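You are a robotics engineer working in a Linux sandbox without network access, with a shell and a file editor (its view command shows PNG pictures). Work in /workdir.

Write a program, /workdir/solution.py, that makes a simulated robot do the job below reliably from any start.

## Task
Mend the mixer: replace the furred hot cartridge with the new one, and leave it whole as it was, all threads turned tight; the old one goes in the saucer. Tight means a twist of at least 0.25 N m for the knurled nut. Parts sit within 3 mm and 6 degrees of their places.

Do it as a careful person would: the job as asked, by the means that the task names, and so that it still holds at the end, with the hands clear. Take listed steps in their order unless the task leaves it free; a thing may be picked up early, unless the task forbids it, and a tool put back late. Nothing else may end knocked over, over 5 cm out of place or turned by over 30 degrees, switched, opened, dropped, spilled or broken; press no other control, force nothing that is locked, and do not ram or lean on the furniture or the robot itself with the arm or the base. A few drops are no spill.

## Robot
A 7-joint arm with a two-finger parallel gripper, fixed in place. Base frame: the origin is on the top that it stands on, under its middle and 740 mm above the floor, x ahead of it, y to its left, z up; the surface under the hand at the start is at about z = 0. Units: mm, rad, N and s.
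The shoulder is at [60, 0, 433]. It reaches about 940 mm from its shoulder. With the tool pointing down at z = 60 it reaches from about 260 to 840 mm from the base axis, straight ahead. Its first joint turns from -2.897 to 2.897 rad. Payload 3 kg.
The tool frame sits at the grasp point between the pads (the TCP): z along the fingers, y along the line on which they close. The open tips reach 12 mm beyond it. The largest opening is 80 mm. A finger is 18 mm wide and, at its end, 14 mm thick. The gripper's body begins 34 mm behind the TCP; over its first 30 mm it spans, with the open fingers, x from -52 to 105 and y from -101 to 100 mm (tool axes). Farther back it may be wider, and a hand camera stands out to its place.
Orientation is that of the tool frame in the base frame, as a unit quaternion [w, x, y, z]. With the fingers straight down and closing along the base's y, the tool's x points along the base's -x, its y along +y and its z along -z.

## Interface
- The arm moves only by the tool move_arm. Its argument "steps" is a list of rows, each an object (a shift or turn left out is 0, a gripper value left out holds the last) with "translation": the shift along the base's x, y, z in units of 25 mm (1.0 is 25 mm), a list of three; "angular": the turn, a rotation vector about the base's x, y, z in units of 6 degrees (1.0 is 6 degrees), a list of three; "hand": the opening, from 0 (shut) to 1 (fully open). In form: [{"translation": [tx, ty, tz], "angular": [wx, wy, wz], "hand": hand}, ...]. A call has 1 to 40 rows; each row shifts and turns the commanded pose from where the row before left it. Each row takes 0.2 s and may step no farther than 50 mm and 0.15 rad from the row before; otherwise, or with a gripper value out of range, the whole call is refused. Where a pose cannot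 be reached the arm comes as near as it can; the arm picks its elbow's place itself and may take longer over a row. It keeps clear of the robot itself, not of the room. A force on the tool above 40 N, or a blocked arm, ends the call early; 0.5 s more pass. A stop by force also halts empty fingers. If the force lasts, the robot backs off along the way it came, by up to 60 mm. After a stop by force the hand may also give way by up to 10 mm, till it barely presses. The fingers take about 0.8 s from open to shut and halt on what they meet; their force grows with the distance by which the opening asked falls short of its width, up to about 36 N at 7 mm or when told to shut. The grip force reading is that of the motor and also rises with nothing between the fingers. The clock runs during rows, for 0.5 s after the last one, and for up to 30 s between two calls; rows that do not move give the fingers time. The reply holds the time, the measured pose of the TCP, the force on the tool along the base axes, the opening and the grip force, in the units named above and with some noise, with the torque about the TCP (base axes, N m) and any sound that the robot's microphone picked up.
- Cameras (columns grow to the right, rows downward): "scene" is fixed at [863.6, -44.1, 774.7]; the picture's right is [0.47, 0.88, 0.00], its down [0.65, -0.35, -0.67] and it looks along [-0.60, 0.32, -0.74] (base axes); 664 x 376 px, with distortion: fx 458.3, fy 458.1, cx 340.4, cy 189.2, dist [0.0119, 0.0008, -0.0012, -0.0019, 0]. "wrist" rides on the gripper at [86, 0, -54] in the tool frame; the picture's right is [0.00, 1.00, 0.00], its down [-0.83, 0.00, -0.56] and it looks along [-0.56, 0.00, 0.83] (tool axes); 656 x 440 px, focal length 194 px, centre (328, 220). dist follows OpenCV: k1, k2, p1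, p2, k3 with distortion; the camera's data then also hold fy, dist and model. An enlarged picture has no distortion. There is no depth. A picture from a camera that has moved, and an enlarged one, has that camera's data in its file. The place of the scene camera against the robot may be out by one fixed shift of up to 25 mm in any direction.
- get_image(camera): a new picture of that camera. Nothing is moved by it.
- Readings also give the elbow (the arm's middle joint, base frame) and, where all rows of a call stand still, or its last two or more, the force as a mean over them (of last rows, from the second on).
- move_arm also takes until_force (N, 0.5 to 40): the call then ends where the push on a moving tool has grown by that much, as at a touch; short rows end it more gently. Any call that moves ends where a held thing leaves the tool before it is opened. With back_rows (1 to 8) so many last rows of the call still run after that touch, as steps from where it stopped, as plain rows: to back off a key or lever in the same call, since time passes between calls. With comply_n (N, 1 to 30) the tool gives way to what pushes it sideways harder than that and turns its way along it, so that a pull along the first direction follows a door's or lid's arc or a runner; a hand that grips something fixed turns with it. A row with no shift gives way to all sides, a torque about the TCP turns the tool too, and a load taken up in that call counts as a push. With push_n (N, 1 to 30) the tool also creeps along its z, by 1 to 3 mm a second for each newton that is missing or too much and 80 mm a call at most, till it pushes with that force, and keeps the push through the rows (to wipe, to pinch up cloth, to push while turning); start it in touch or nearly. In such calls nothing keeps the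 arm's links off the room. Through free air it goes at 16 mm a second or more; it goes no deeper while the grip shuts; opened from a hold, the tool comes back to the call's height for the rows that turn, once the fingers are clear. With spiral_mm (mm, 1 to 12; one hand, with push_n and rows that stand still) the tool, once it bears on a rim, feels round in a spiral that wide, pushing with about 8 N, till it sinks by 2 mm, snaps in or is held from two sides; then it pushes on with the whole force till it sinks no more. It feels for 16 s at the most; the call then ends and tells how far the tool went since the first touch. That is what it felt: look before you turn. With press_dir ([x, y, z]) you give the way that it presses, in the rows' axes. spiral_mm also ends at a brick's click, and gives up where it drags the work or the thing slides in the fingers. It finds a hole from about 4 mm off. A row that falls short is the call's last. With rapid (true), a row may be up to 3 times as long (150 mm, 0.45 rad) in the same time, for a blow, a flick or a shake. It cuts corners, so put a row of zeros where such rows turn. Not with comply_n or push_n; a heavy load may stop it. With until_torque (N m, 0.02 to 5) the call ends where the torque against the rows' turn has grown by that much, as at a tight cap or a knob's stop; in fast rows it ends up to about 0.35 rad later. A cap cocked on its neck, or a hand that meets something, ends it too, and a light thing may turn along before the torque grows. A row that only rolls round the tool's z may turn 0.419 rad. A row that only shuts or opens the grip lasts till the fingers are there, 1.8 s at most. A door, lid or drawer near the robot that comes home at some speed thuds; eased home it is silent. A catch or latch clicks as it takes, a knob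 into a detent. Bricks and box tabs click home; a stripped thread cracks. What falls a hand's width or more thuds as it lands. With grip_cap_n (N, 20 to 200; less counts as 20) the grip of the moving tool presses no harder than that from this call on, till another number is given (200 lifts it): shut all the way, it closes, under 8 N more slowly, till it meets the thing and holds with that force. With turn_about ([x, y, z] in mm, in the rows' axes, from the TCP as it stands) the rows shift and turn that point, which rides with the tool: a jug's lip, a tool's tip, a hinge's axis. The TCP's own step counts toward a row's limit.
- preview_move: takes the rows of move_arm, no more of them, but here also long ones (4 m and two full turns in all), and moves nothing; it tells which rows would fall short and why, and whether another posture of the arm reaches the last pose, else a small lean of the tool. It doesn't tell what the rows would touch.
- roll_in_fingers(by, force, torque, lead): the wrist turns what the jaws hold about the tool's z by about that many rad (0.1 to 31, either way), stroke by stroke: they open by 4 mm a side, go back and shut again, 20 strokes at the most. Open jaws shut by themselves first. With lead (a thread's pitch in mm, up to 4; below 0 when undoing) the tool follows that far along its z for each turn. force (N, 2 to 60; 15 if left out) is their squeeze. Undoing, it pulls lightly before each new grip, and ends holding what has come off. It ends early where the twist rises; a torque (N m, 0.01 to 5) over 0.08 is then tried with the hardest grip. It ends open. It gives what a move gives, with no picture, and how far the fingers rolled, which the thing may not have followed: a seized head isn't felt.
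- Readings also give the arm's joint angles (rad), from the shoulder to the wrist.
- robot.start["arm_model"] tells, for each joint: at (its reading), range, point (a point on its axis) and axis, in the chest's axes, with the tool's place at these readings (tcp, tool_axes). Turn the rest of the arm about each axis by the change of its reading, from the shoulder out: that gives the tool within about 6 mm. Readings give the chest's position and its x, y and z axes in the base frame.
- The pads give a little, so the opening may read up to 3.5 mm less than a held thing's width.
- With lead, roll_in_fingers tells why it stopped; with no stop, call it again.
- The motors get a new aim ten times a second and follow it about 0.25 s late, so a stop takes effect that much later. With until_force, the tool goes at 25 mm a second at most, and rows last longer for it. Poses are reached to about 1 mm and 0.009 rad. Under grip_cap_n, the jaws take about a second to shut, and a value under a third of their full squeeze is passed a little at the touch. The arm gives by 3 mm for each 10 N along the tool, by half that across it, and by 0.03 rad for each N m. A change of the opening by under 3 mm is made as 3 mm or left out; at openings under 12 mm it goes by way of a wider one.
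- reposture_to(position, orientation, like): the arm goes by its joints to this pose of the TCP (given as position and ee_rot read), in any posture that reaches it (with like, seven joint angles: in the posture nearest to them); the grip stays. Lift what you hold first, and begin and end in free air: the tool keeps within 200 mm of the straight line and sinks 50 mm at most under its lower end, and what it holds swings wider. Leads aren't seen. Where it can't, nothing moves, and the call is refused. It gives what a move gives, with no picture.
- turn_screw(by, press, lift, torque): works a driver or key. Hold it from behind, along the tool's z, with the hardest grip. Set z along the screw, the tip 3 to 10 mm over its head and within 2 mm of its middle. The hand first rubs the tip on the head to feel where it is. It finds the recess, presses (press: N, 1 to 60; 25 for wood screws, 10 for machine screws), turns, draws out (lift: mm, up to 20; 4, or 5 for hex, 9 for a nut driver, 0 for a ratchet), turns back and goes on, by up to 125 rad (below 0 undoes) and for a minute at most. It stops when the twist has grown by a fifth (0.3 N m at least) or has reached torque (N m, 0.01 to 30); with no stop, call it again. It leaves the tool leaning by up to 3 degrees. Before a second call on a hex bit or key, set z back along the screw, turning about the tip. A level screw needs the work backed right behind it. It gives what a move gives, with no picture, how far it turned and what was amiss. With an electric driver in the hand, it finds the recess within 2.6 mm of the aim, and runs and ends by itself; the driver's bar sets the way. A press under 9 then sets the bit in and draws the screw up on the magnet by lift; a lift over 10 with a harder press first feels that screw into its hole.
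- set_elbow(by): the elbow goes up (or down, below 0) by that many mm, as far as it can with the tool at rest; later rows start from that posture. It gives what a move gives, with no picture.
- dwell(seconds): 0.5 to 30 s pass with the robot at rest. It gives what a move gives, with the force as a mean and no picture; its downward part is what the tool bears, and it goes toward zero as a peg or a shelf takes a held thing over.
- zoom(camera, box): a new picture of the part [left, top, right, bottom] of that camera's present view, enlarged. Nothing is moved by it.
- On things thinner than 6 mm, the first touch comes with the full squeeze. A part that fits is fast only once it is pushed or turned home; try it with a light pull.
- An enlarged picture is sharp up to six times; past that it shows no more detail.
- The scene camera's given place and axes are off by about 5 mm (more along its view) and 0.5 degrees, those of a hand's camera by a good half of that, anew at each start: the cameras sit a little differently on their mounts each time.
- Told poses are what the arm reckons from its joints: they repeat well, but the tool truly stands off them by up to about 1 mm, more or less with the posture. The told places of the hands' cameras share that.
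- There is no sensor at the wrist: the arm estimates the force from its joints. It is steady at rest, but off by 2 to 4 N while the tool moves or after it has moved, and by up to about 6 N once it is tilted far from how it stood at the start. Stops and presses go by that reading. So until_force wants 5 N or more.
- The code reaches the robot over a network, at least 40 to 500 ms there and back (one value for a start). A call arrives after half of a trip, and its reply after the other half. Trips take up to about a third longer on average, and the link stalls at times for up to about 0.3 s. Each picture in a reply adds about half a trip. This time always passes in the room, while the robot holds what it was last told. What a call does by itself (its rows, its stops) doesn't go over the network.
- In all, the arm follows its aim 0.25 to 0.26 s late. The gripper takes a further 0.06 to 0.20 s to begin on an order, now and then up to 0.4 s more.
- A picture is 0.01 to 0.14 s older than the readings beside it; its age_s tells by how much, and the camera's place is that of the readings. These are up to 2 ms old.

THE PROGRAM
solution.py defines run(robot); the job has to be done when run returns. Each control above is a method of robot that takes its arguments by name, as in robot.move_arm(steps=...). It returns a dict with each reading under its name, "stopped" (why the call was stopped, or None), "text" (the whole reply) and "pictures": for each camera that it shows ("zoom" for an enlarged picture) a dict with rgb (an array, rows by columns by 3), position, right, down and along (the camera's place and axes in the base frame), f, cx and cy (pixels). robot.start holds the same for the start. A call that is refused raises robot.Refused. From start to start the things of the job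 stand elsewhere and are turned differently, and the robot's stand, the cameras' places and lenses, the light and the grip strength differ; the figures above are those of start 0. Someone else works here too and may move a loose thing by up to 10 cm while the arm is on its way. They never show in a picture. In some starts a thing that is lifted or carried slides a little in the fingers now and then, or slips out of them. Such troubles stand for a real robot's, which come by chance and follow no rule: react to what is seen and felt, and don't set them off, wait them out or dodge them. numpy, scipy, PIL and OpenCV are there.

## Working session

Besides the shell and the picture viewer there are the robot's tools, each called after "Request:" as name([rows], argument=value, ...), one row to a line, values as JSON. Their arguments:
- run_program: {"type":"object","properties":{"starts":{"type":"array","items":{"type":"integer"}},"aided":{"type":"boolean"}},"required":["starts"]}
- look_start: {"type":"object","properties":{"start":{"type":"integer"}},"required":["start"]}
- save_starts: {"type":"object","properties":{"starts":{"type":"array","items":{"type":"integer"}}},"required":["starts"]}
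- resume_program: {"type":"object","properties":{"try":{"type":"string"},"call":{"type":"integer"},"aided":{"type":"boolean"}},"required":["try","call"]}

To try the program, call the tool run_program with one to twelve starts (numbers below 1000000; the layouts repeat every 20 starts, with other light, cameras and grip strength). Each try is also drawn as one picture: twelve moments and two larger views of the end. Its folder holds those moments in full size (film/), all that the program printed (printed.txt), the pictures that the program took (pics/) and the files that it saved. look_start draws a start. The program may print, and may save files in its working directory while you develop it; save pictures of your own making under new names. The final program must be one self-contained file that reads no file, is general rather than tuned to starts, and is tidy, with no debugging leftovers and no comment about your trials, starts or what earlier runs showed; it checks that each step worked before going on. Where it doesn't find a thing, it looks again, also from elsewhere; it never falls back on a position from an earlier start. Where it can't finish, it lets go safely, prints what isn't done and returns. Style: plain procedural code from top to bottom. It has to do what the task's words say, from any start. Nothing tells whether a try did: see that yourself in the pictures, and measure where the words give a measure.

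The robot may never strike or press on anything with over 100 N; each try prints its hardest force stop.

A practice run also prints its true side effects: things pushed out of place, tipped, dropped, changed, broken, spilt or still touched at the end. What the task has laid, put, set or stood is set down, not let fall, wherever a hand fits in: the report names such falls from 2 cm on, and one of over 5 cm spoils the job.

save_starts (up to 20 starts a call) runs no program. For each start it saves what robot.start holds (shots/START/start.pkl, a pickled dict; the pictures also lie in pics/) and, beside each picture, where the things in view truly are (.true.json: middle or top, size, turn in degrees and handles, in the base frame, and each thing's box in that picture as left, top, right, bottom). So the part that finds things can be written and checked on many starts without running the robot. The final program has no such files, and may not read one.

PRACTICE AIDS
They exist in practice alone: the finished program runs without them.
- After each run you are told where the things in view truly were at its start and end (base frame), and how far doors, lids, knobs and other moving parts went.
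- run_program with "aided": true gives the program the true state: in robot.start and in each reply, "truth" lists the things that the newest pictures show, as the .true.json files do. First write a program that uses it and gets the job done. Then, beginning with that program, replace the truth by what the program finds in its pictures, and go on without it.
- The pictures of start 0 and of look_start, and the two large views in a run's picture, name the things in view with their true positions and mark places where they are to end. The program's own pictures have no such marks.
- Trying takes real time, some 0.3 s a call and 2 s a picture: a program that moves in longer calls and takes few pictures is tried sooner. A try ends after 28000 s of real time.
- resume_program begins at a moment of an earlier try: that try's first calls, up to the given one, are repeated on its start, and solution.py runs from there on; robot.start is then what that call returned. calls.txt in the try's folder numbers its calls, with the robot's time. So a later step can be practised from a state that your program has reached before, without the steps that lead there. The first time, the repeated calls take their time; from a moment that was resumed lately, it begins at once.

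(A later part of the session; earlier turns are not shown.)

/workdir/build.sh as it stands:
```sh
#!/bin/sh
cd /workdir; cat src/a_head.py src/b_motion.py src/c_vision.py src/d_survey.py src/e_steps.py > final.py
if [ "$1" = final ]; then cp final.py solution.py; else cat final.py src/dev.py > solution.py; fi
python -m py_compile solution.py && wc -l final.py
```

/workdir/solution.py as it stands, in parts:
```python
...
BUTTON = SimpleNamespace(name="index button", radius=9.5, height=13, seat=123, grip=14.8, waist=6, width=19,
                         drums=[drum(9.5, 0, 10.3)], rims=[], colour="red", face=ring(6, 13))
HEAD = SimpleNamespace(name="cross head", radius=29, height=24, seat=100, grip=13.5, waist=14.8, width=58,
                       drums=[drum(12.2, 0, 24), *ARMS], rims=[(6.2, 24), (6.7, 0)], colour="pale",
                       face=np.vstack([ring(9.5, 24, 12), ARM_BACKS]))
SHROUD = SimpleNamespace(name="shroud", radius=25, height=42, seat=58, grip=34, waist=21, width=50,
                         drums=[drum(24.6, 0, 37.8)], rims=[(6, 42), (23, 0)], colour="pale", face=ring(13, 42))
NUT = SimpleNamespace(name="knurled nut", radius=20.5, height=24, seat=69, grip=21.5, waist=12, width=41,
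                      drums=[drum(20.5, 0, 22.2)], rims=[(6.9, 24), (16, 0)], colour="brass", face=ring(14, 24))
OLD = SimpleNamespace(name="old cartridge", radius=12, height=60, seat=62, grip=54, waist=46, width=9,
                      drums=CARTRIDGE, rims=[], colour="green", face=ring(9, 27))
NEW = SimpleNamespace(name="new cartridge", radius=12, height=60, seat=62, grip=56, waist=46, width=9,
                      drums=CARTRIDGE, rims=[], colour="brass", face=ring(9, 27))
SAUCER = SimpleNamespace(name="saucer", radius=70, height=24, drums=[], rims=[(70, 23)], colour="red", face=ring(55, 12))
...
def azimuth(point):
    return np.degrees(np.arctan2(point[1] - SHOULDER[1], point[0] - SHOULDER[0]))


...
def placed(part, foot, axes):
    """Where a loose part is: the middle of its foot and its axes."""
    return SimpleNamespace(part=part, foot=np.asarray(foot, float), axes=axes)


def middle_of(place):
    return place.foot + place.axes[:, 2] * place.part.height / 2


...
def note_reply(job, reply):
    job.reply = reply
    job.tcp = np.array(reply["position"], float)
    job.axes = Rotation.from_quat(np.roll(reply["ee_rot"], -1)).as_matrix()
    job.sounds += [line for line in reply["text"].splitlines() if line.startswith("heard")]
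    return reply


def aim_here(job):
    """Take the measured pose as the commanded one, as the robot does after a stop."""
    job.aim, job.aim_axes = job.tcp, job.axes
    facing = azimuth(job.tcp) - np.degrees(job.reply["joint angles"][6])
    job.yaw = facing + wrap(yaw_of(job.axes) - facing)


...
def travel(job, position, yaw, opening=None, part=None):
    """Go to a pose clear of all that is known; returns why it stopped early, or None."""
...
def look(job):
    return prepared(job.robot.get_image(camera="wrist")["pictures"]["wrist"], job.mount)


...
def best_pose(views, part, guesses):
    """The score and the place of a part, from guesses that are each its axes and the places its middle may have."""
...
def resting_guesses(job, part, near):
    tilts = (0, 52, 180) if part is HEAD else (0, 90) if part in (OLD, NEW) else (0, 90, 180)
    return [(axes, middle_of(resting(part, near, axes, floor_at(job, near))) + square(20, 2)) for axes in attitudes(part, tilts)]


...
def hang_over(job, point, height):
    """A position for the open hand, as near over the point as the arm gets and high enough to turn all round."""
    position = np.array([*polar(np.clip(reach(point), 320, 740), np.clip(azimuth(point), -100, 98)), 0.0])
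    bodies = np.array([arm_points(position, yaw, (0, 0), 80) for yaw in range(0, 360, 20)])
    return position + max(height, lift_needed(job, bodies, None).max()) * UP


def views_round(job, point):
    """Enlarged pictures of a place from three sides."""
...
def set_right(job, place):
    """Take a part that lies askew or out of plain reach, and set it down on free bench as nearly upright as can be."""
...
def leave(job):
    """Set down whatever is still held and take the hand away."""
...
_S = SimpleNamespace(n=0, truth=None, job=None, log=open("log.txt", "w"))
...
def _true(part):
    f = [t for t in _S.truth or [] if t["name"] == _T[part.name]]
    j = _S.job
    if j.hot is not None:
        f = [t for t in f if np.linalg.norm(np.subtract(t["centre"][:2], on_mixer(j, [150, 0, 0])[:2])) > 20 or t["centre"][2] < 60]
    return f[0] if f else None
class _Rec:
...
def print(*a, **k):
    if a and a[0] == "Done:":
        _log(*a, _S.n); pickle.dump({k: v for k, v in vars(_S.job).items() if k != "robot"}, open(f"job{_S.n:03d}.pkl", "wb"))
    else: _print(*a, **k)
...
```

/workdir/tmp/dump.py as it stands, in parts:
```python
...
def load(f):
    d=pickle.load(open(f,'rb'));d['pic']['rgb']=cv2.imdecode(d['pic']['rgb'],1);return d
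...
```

View /workdir/tmp/m.png

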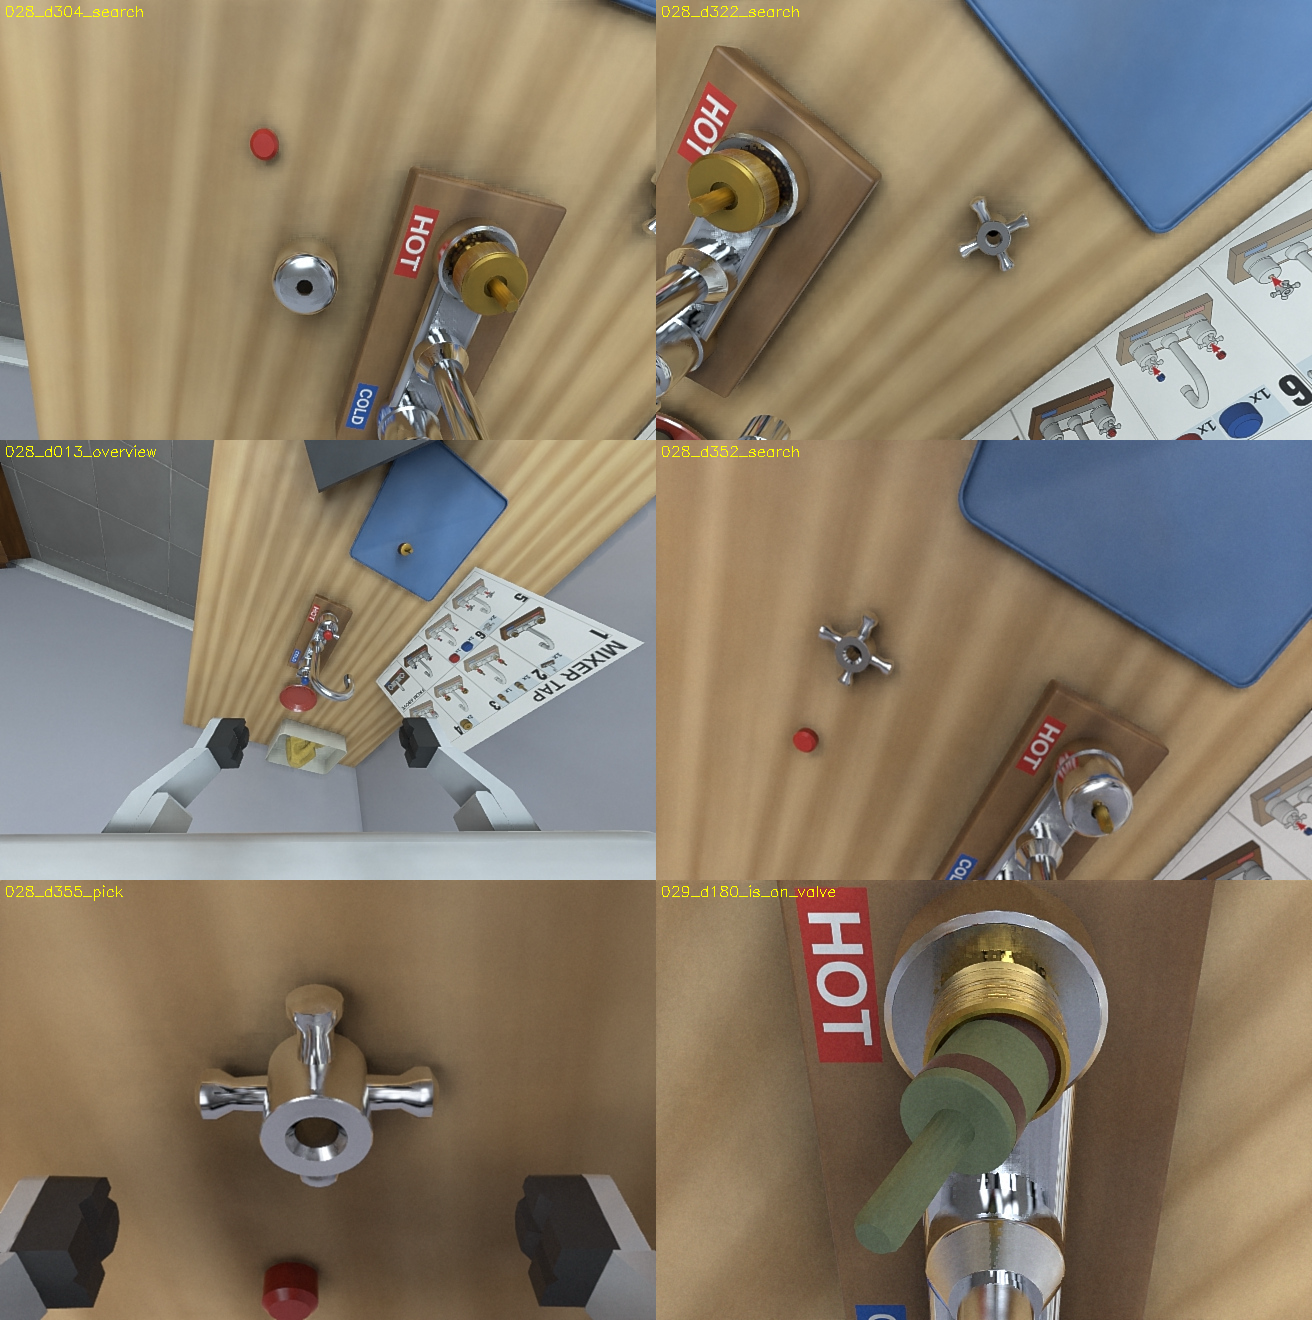

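```bash
cd /workdir && cat > tmp/mkexp.sh <<'E'
#!/bin/sh
# mkexp.sh checkpoint.pkl body.py : dev solution that resumes from a checkpoint
cd /workdir; ./build.sh >/dev/null
python - "$1" >> solution.py <<'P'
import sys,base64,zlib,pickle
j=pickle.load(open(sys.argv[1],'rb'))
j['lens'].tones=None;j['lens'].colours=None;j['lens'].told={k:(v*0 if k=='rgb' else v) for k,v in j['lens'].told.items()}
j['reply']=None
print("_CK=",repr(base64.b64encode(zlib.compress(pickle.dumps(j),9)).decode()))
print('''
def _resume(robot):
    import base64, zlib
    job = SimpleNamespace(**pickle.loads(zlib.decompress(base64.b64decode(_CK))))
    job.robot = _Rec(robot); _S.job = None
    parts = {p.name: p for p in (BUTTON, HEAD, SHROUD, NUT, OLD, NEW, SAUCER)}
    for p in job.places.values(): p.part = parts[p.part.name]
    note_reply(job, robot.start); aim_here(job); _S.truth = robot.start.get("truth")
    return job
''')
P
cat "$2" >> solution.py; python -m py_compile solution.py; wc -c solution.py
E
chmod +x tmp/mkexp.sh
cat > tmp/exp2.py <<'E'
def run(robot):
    job = _resume(robot)
    def see(part, tag):
        near = middle_of(job.places[part.name])
        views_round(job, near)[:0] if False else None
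        travel(job, hang_over(job, near, 200), azimuth(near), 80); look(job)
        t = _true(part); near = np.array(t["centre"], float)
        views = views_round(job, near + [4, -5, 0])
        score, place = best_pose(views, part, resting_guesses(job, part, near + [4, -5, 0]))
        t = _true(part)
        print(tag, part.name, _S.n, f"score {score:.2f} mid {np.round(middle_of(place), 1)} axis {np.round(place.axes[:, 2], 2)} tilt {np.degrees(np.arccos(place.axes[2, 2])):.0f} true {t['centre']} {t['yaw']} {t['tilt']}")
        job.places[part.name] = place
        return place, t
    def inverted(place):
        axes = place.axes @ np.diag([1.0, -1.0, -1.0])
        return placed(place.part, middle_of(place) - axes[:, 2] * place.part.height / 2, axes)
    for part in (NUT, SHROUD, HEAD, BUTTON, NEW):
        try:
            place, t = see(part, "start")
            for _ in range(2):
                fake = inverted(place)
                if part is NEW:
                    fake = placed(part, place.foot + 92 * place.axes[:, 2], fake.axes)
                set_right(job, fake)
                place, t = see(part, "tipped")
                if part is NEW: break
            for _ in range(3):
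                set_right(job, place)
                place, t = see(part, "righted")
                if t["tilt"] < 5: break
        except Trouble as e:
            print("trouble", e)
            leave(job)
E
tmp/mkexp.sh runs/029_start29/job180.pkl tmp/exp2.py
```

```text
426169 solution.py
```

Request:
resume_program(try="runs/029_start29", call=180, aided=true)

```text
start 29: the program crashed; ended at 632 s after 106 calls; force stops 2, the hardest at 43 N; side effects: none; picture: runs/030_start29/film.png
truly, at the start (base frame, mm): spare mixer tap middle [404.0, 139.0, 124.0], turned -38.0 degrees; new cartridge middle [144.0, 251.0, 34.0], turned 5.0 degrees; chrome shroud middle [330.0, 166.0, 79.0], turned -38.0 degrees; cross head middle [330.0, 166.0, 112.0], turned -38.0 degrees; chrome shroud middle [448.0, 74.0, 79.0], turned -38.0 degrees; cross head middle [448.0, 74.0, 112.0], turned -38.0 degrees; hot index button middle [330.0, 166.0, 129.0], turned -38.0 degrees; cold index button middle [448.0, 74.0, 129.0], turned -38.0 degrees; mixer scrap top [708.0, 293.0, 5.0], turned -17.0 degrees; mixer tap leaflet middle [278.0, 543.0, 133.0], turned -5.0 degrees; blue parts tray middle [92.0, 267.0, 5.0], turned 5.0 degrees
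truly, at the end (base frame, mm): 
start knurled nut 12 score 0.93 mid [690.8  14.6  12. ] axis [0. 0. 1.] tilt 0 true [690.0, 15.0, 12.0] 22.0 0
trouble there is no room for the knurled nut
start shroud 55 score 0.74 mid [691.6 136.6  21.3] axis [ 0.   -0.01  1.  ] tilt 1 true [691.0, 137.0, 21.0] 12.0 0
RIGHTED shroud
tipped shroud 87 score 0.75 mid [650.7  -7.7  21.8] axis [-0.02  0.01 -1.  ] tilt 179 true [651.0, -8.0, 21.0] 60.0 180
RIGHTED shroud
Traceback (most recent call last):
  File "solution.py", line 1373, in run
    place, t = see(part, "tipped")
               ~~~^^^^^^^^^^^^^^^^
  File "solution.py", line 1355, in see
    t = _true(part); near = np.array(t["centre"], float)
                                     ~^^^^^^^^^^
TypeError: 'NoneType' object is not subscriptable
```

```bash
cd /workdir && cut -c1-230 runs/030_start29/log.txt | sed -n 1,140p
```

```text
    #2 344 see move p[692.5, 15.5, 200.5] o80.1 F[1.1, 0.2, 0.4] Tz-0.05 q[0.3, 0.6, -0.3, 1.9, 0.3, 0.7, -0.2] 
    #5 351 views_round move p[694.8, 10.9, 151.9] o80.1 F[-0.8, 0.0, 0.6] Tz-0.07 q[-0.3, 0.7, 0.3, 1.9, -0.3, 0.6, -2.8] 
    #8 357 views_round move p[694.9, 11.2, 151.9] o80.1 F[-1.0, 0.5, 2.1] Tz-0.04 q[0.1, 0.7, -0.1, 1.9, 0.1, 0.6, -1.0] 
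    #11 362 views_round move p[694.9, 11.4, 152.0] o80.1 F[0.0, -1.1, 0.6] Tz-0.24 q[0.5, 0.8, -0.5, 1.8, 0.6, 0.7, 0.9] 
362 grips knurled nut [690.8  14.6  24. ] yaw -180 up -1.0 true [690.0, 15.0, 12.0] yaw 22.0 tilt 0 76 [(45, [18.0, 18.0], [670.0, -6.0, 71.0], [69.0, 35.0]), (-60, [13.0, -23.0], [676.0, 40.0, 71.0], [69.0, 35.0]), (120, [-13.0, 
    #14 376 set_right move p[670.6, -5.4, 71.3] o63.0 F[-0.5, -0.2, 0.0] Tz-0.05 q[0.1, 0.8, -0.1, 1.9, 0.1, 0.4, -0.9] 
    #16 378 set_right move p[671.0, -5.4, 71.7] o63.0 F[-0.3, 0.9, 0.5] Tz-0.18 q[-0.5, 0.9, 0.5, 2.0, 0.3, 0.0, -1.3] 
    #17 382 set_right move p[689.7, 13.6, 17.1] o63.0 F[-1.1, 0.0, 1.8] Tz-0.11 q[-0.4, 1.1, 0.4, 1.9, 0.3, -0.0, -1.3] 
    #18 384 set_right move p[689.7, 13.4, 17.3] o40.2 F[-1.1, 0.0, 2.0] Tz-0.11 q[-0.4, 1.1, 0.4, 1.9, 0.3, -0.0, -1.3] 
    #19 386 set_right move p[670.9, -4.9, 71.7] o40.2 F[-1.1, 0.6, 1.2] Tz-0.16 q[-0.5, 0.9, 0.5, 2.0, 0.3, 0.0, -1.3] 
    #20 387 set_right move p[671.2, -5.6, 71.6] o40.2 F[-0.8, -1.0, -0.6] Tz0.05 q[0.1, 0.8, -0.1, 1.9, 0.2, 0.4, -0.9] 
387 spot knurled nut [-119.  497.    0.]
    #22 397 set_right move p[55.1, 542.7, 307.5] o39.5 F[0.0, 1.1, 1.1] Tz0.0 q[0.7, 0.2, 0.9, 2.2, -0.3, 0.8, -2.5] 
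    #23 401 set_right move p[-118.9, 496.6, 79.3] o39.5 F[-0.7, 0.5, 1.4] Tz0.09 q[1.3, 0.8, 0.5, 2.1, -0.9, 0.5, -2.5] 
    #24 404 set_right move p[-118.4, 497.1, 79.4] o39.5 F[-0.8, 0.8, -0.4] Tz-0.07 q[0.6, 1.3, 0.9, 2.3, -2.9, 0.7, -1.3] ['out of reach, approached as far as the arm can: row 7 (row 7: joint 5 ']
    #25 406 set_right move p[-118.6, 497.3, 71.3] o39.5 F[-0.3, -1.5, 0.0] Tz-0.23 q[0.5, 1.5, 1.0, 2.3, -2.9, 0.8, -1.6] ['out of reach, approached as far as the arm can: row 5 (row 5: joint 5 ']
    #26 407 set_right move p[-118.5, 497.4, 71.4] o39.5 F[-0.2, -1.5, 0.2] Tz-0.24 q[0.5, 1.5, 1.0, 2.3, -2.9, 0.8, -1.6] ['out of reach, approached as far as the arm can: row 1 (row 1: joint 5 ']
    #27 409 set_right move p[-120.2, 497.6, 80.1] o39.5 F[-0.8, -0.8, 0.9] Tz0.18 q[0.8, 1.3, 1.1, 2.1, -1.5, 1.0, -2.3] 
409 spot knurled nut [736. -13.   0.]
    #29 419 set_right move p[560.9, 374.3, 129.2] o39.5 F[-1.0, 0.1, 0.9] Tz0.06 q[-0.3, 1.2, 1.0, 1.8, -1.2, 1.0, -1.8] 
    #30 423 set_right move p[735.3, -13.9, 80.1] o39.5 F[-0.7, 0.9, 0.2] Tz-0.17 q[-0.7, 1.3, 0.9, 1.5, -1.1, 1.0, -2.6] 
    #31 426 set_right move p[735.2, -13.2, 80.7] o39.5 F[-1.0, 1.1, 0.4] Tz-0.08 q[-1.1, 1.6, 1.1, 1.8, -2.9, 0.6, -1.6] ['out of reach, approached as far as the arm can: row 8 (row 8: joint 5 ']
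    #32 430 set_right move p[737.2, -13.6, 51.0] o39.5 F[-0.6, 1.0, -0.2] Tz-0.09 q[-1.1, 1.6, 1.0, 1.7, -2.9, 0.6, -1.6] 
    #33 431 set_right move p[737.2, -13.2, 97.5] o39.5 F[0.0, 1.3, -0.2] Tz-0.1 q[-1.1, 1.4, 1.0, 1.8, -2.8, 0.6, -1.5] 
    #34 434 set_right move p[737.5, -15.0, 98.0] o39.5 F[0.8, 0.5, -0.5] Tz0.28 q[-0.6, 1.4, 1.0, 1.2, -1.0, 1.4, -2.7] 
434 spot knurled nut [-119.  572.    0.]
    #36 444 set_right move p[248.8, 593.5, 325.7] o39.5 F[-0.7, 1.9, -2.5] Tz0.02 q[0.3, 1.1, 1.4, 1.6, -0.9, 1.6, -2.0] ['stopped in row 38: the force on the tool passed its limit at 41 N (the']
    #37 449 set_right move p[-54.1, 576.6, 125.1] o39.5 F[0.4, 0.0, 2.3] Tz-0.22 q[0.3, 1.7, 1.1, 2.2, -2.9, 0.6, -0.7] ['out of reach, approached as far as the arm can: row 15 (row 15: joint ']
    #38 451 set_right move p[-120.0, 572.0, 80.0] o39.5 F[0.4, 0.8, 2.1] Tz-0.19 q[0.9, 1.3, 1.1, 1.8, -1.5, 1.1, -1.4] 
    #39 455 leave move p[-119.8, 572.6, 25.5] o39.2 F[-0.6, -1.0, 0.3] Tz0.06 q[0.9, 1.4, 1.0, 1.8, -1.5, 1.0, -1.4] ['stopped in row 13: the force on the tool changed by as much as was ask']
    #40 456 leave move p[-119.9, 572.7, 25.8] o59.1 F[-0.7, -0.8, 1.0] Tz0.05 q[0.9, 1.4, 1.0, 1.8, -1.5, 1.0, -1.4] 
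    #41 464 leave move p[-118.9, 570.4, 176.4] o59.1 F[0.5, -0.1, -1.5] Tz-0.09 q[0.8, 1.2, 1.2, 1.9, -1.3, 1.1, -1.4] ['stopped in row 7: the force on the tool changed by as much as was aske']
    #42 465 unwind move p[-115.9, 565.5, 180.1] o59.1 F[-0.3, -0.4, -3.1] Tz0.19 q[0.8, 1.2, 1.2, 1.9, -1.2, 1.2, -1.4] ['stopped in row 3: the force on the tool passed its limit at 43 N (the ']
    #43 468 reposture repo p[141.9, 462.5, 450.4] o59.1 F[0.7, -0.7, -1.3] Tz-0.13 q[1.4, -0.2, 0.0, 2.3, 0.0, 1.1, -0.0] 
468 UNWIND
    #45 477 see move p[691.9, 137.8, 199.6] o80.1 F[-0.9, 0.0, 1.0] Tz-0.13 q[0.6, 0.7, -0.5, 1.8, 0.4, 0.8, -0.3] 
    #48 485 views_round move p[694.5, 132.9, 160.6] o80.1 F[-1.1, -0.3, -0.5] Tz-0.17 q[0.1, 0.7, 0.1, 1.8, -0.1, 0.6, -2.9] 
    #51 491 views_round move p[694.3, 133.2, 161.1] o80.1 F[-1.0, 0.8, -0.1] Tz0.19 q[0.5, 0.7, -0.3, 1.8, 0.3, 0.7, -1.1] 
    #54 497 views_round move p[694.8, 132.8, 160.6] o80.1 F[-1.4, 0.8, -0.2] Tz-0.05 q[0.8, 0.8, -0.6, 1.8, 0.7, 0.8, 0.8] 
497 grips shroud [691.6 136.4  42.3] yaw -180 up -1.0 true [691.0, 137.0, 21.0] yaw 12.0 tilt 0 89 [(45, [18.0, 19.0], [668.0, 112.0, 91.0], [72.0, 38.0]), (60, [13.0, 23.0], [675.0, 107.0, 91.0], [72.0, 38.0]), (75, [7.0, 25.0], 
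    #57 511 set_right move p[667.2, 113.2, 90.5] o72.1 F[-0.1, 0.1, -1.8] Tz-0.1 q[0.4, 0.8, -0.2, 1.9, 0.4, 0.5, -0.8] 
    #59 513 set_right move p[667.8, 112.2, 90.8] o72.1 F[-1.2, 0.2, 1.1] Tz-0.15 q[-0.2, 0.8, 0.4, 2.0, 0.7, -0.0, -1.4] 
    #60 517 set_right move p[691.3, 136.4, 23.0] o72.1 F[-2.4, -0.1, 0.7] Tz-0.02 q[-0.1, 1.0, 0.4, 1.8, 0.7, -0.0, -1.4] 
    #61 519 set_right move p[691.2, 136.5, 22.6] o49.3 F[-3.1, -0.1, 0.6] Tz-0.09 q[-0.1, 1.0, 0.4, 1.8, 0.7, -0.0, -1.4] 
    #62 521 set_right move p[667.8, 112.8, 90.1] o49.3 F[0.4, -0.4, 0.7] Tz-0.07 q[-0.2, 0.8, 0.4, 2.0, 0.7, -0.0, -1.5] 
    #63 523 set_right move p[667.8, 112.8, 90.7] o49.3 F[-0.7, 1.6, -0.1] Tz-0.15 q[0.5, 0.8, -0.3, 1.9, 0.4, 0.5, -0.9] 
523 spot shroud [-119.  497.    0.]
    #65 533 set_right move p[-23.3, 532.1, 297.7] o49.3 F[0.0, 1.4, -1.3] Tz-0.23 q[1.1, 0.2, 0.6, 2.2, -0.2, 0.7, -2.7] 
    #66 536 set_right move p[-119.7, 496.9, 83.3] o49.3 F[-0.3, -0.8, -0.8] Tz-0.09 q[1.5, 0.7, 0.3, 2.2, -0.7, 0.4, -2.7] 
    #67 540 set_right move p[-119.9, 497.0, 83.4] o49.3 F[0.1, -0.5, 0.8] Tz-0.01 q[0.6, 1.4, 1.0, 2.3, -2.9, 0.8, -1.5] ['out of reach, approached as far as the arm can: row 7 (row 7: joint 5 ']
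    #68 541 set_right move p[-119.7, 497.7, 81.6] o49.3 F[-0.4, 0.1, 1.5] Tz0.0 q[0.5, 1.4, 1.0, 2.3, -2.9, 0.8, -1.5] ['out of reach, approached as far as the arm can: row 2 (row 2: joint 5 ']
    #69 542 set_right move p[-119.7, 497.7, 81.2] o49.3 F[-0.3, 0.3, 1.4] Tz-0.01 q[0.5, 1.4, 1.0, 2.3, -2.9, 0.8, -1.5] ['out of reach, approached as far as the arm can: row 1 (row 1: joint 5 ']
    #70 545 set_right move p[-120.0, 496.7, 80.9] o49.3 F[-1.4, 1.1, -1.4] Tz-0.01 q[1.0, 1.3, 1.1, 1.8, -1.1, 1.4, -2.5] ['stopped in row 9: the arm was blocked (hand on something outside); the']
545 spot shroud [736.   2.   0.]
    #72 555 set_right move p[549.4, 388.0, 275.0] o49.3 F[-0.7, -0.6, -0.3] Tz0.03 q[-0.4, 0.9, 1.2, 1.9, -1.0, 1.1, -1.9] 
    #73 560 set_right move p[736.0, 2.1, 83.2] o49.3 F[-0.9, -0.4, -0.2] Tz0.07 q[-0.7, 1.2, 0.9, 1.5, -1.1, 0.9, -2.6] 
    #74 563 set_right move p[736.4, 1.1, 83.5] o1.0 F[-1.2, 1.1, 0.2] Tz-0.14 q[-1.1, 1.5, 1.1, 1.8, -2.9, 0.6, -1.5] ['out of reach, approached as far as the arm can: row 8 (row 8: joint 5 ', 'stopped in row 9: the held thing lef
    #75 566 set_right move p[737.2, 0.7, 83.1] o0.0 F[-0.8, 0.0, 1.5] Tz-0.03 q[-0.8, 1.3, 1.0, 1.5, -1.3, 1.0, -2.6] 
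566 RIGHTED shroud [736.4   1.1   0. ] yaw -0 up 1.0 true [651.0, -8.0, 21.0] yaw 60.0 tilt 180
    #77 574 see move p[736.5, 1.0, 199.9] o80.1 F[-0.7, -0.3, 1.0] Tz0.0 q[-0.7, 0.9, 0.9, 1.6, -0.9, 1.0, 0.5] 
    #80 581 views_round move p[653.9, -13.5, 160.7] o80.1 F[0.9, -0.1, 0.4] Tz-0.02 q[-1.1, 1.1, 1.1, 1.9, -1.2, 1.0, -2.3] 
    #83 587 views_round move p[653.9, -13.1, 160.9] o80.1 F[-0.5, -0.6, 0.9] Tz-0.16 q[-0.9, 0.9, 1.0, 2.0, -1.0, 0.9, -0.2] 
    #86 593 views_round move p[654.1, -13.6, 161.2] o80.1 F[-0.1, 0.0, -0.6] Tz0.01 q[-0.7, 0.7, 0.7, 2.0, -0.8, 0.7, 1.7] 
593 grips shroud [650.4  -7.6   0.8] yaw 180 up 1.0 true [651.0, -8.0, 21.0] yaw 60.0 tilt 180 73 [(0, [0.0, 0.0], [651.0, -8.0, 99.0], [0.0, 23.0]), (15, [-0.0, 1.0], [651.0, -8.0, 99.0], [0.0, 23.0]), (-15, [0.0, 0.0], [651.0, -
    #89 606 set_right move p[650.1, -7.6, 98.4] o72.1 F[0.2, -0.8, 1.6] Tz0.08 q[-0.8, 0.9, 0.8, 1.9, -1.0, 0.7, 0.6] 
    #91 608 set_right move p[649.9, -7.9, 98.4] o72.1 F[0.0, -0.6, 1.7] Tz0.06 q[-0.8, 0.9, 0.8, 1.9, -1.0, 0.7, 0.6] 
    #92 611 set_right move p[650.1, -7.8, 23.0] o72.1 F[-0.5, -1.2, 1.9] Tz-0.03 q[-0.7, 1.1, 0.6, 1.8, -1.1, 0.6, 0.7] 
    #93 613 set_right move p[650.2, -7.8, 23.3] o49.7 F[-0.4, -1.2, 2.1] Tz-0.01 q[-0.7, 1.1, 0.6, 1.8, -1.1, 0.6, 0.7] 
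    #94 616 set_right move p[649.4, -8.7, 98.2] o49.7 F[-0.7, -0.8, -0.6] Tz-0.36 q[-0.8, 1.0, 0.8, 1.9, -1.0, 0.7, 0.6] 
    #95 616 set_right move p[650.2, -8.2, 98.2] o49.7 F[-1.7, -0.6, 0.2] Tz-0.12 q[-0.8, 1.0, 0.8, 1.9, -1.0, 0.7, 0.6] 
616 spot shroud [691. 122.   0.]
    #97 620 set_right move p[690.1, 121.4, 68.4] o49.7 F[-1.4, 0.1, 0.7] Tz-0.1 q[-0.5, 1.1, 0.8, 1.7, -1.1, 0.8, 0.6] 
    #98 620 set_right move p[690.3, 121.2, 68.7] o49.7 F[-1.4, -0.1, 0.7] Tz-0.1 q[-0.5, 1.1, 0.8, 1.7, -1.1, 0.8, 0.6] 
    #99 624 set_right move p[691.3, 121.1, 23.4] o49.7 F[-1.4, 1.1, 2.3] Tz-0.06 q[-0.5, 1.2, 0.7, 1.6, -1.1, 0.8, 0.6] 
    #100 626 set_right move p[690.4, 122.1, 22.0] o67.5 F[-0.9, 0.2, 0.6] Tz-0.11 q[-0.5, 1.2, 0.7, 1.6, -1.1, 0.8, 0.6] 
    #101 627 set_right move p[691.2, 120.9, 67.3] o67.5 F[0.5, -0.9, 1.4] Tz-0.14 q[-0.5, 1.1, 0.8, 1.7, -1.1, 0.8, 0.6] 
    #102 629 set_right move p[691.0, 121.3, 136.5] o67.5 F[0.3, -0.7, -0.1] Tz0.1 q[-0.6, 1.0, 0.9, 1.8, -1.0, 0.9, 0.6] 
    #103 630 set_right move p[691.0, 121.6, 136.9] o67.5 F[0.1, -0.6, -0.1] Tz0.11 q[-0.6, 1.0, 0.9, 1.8, -1.0, 0.9, 0.6] 
630 RIGHTED shroud [691.  121.2   0.4] yaw -169 up 1.0
    #105 632 see move p[691.3, 121.0, 200.0] o79.4 F[-0.6, -0.9, 0.5] Tz0.05 q[-0.6, 0.9, 1.0, 1.8, -0.9, 1.0, 0.5] 
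```

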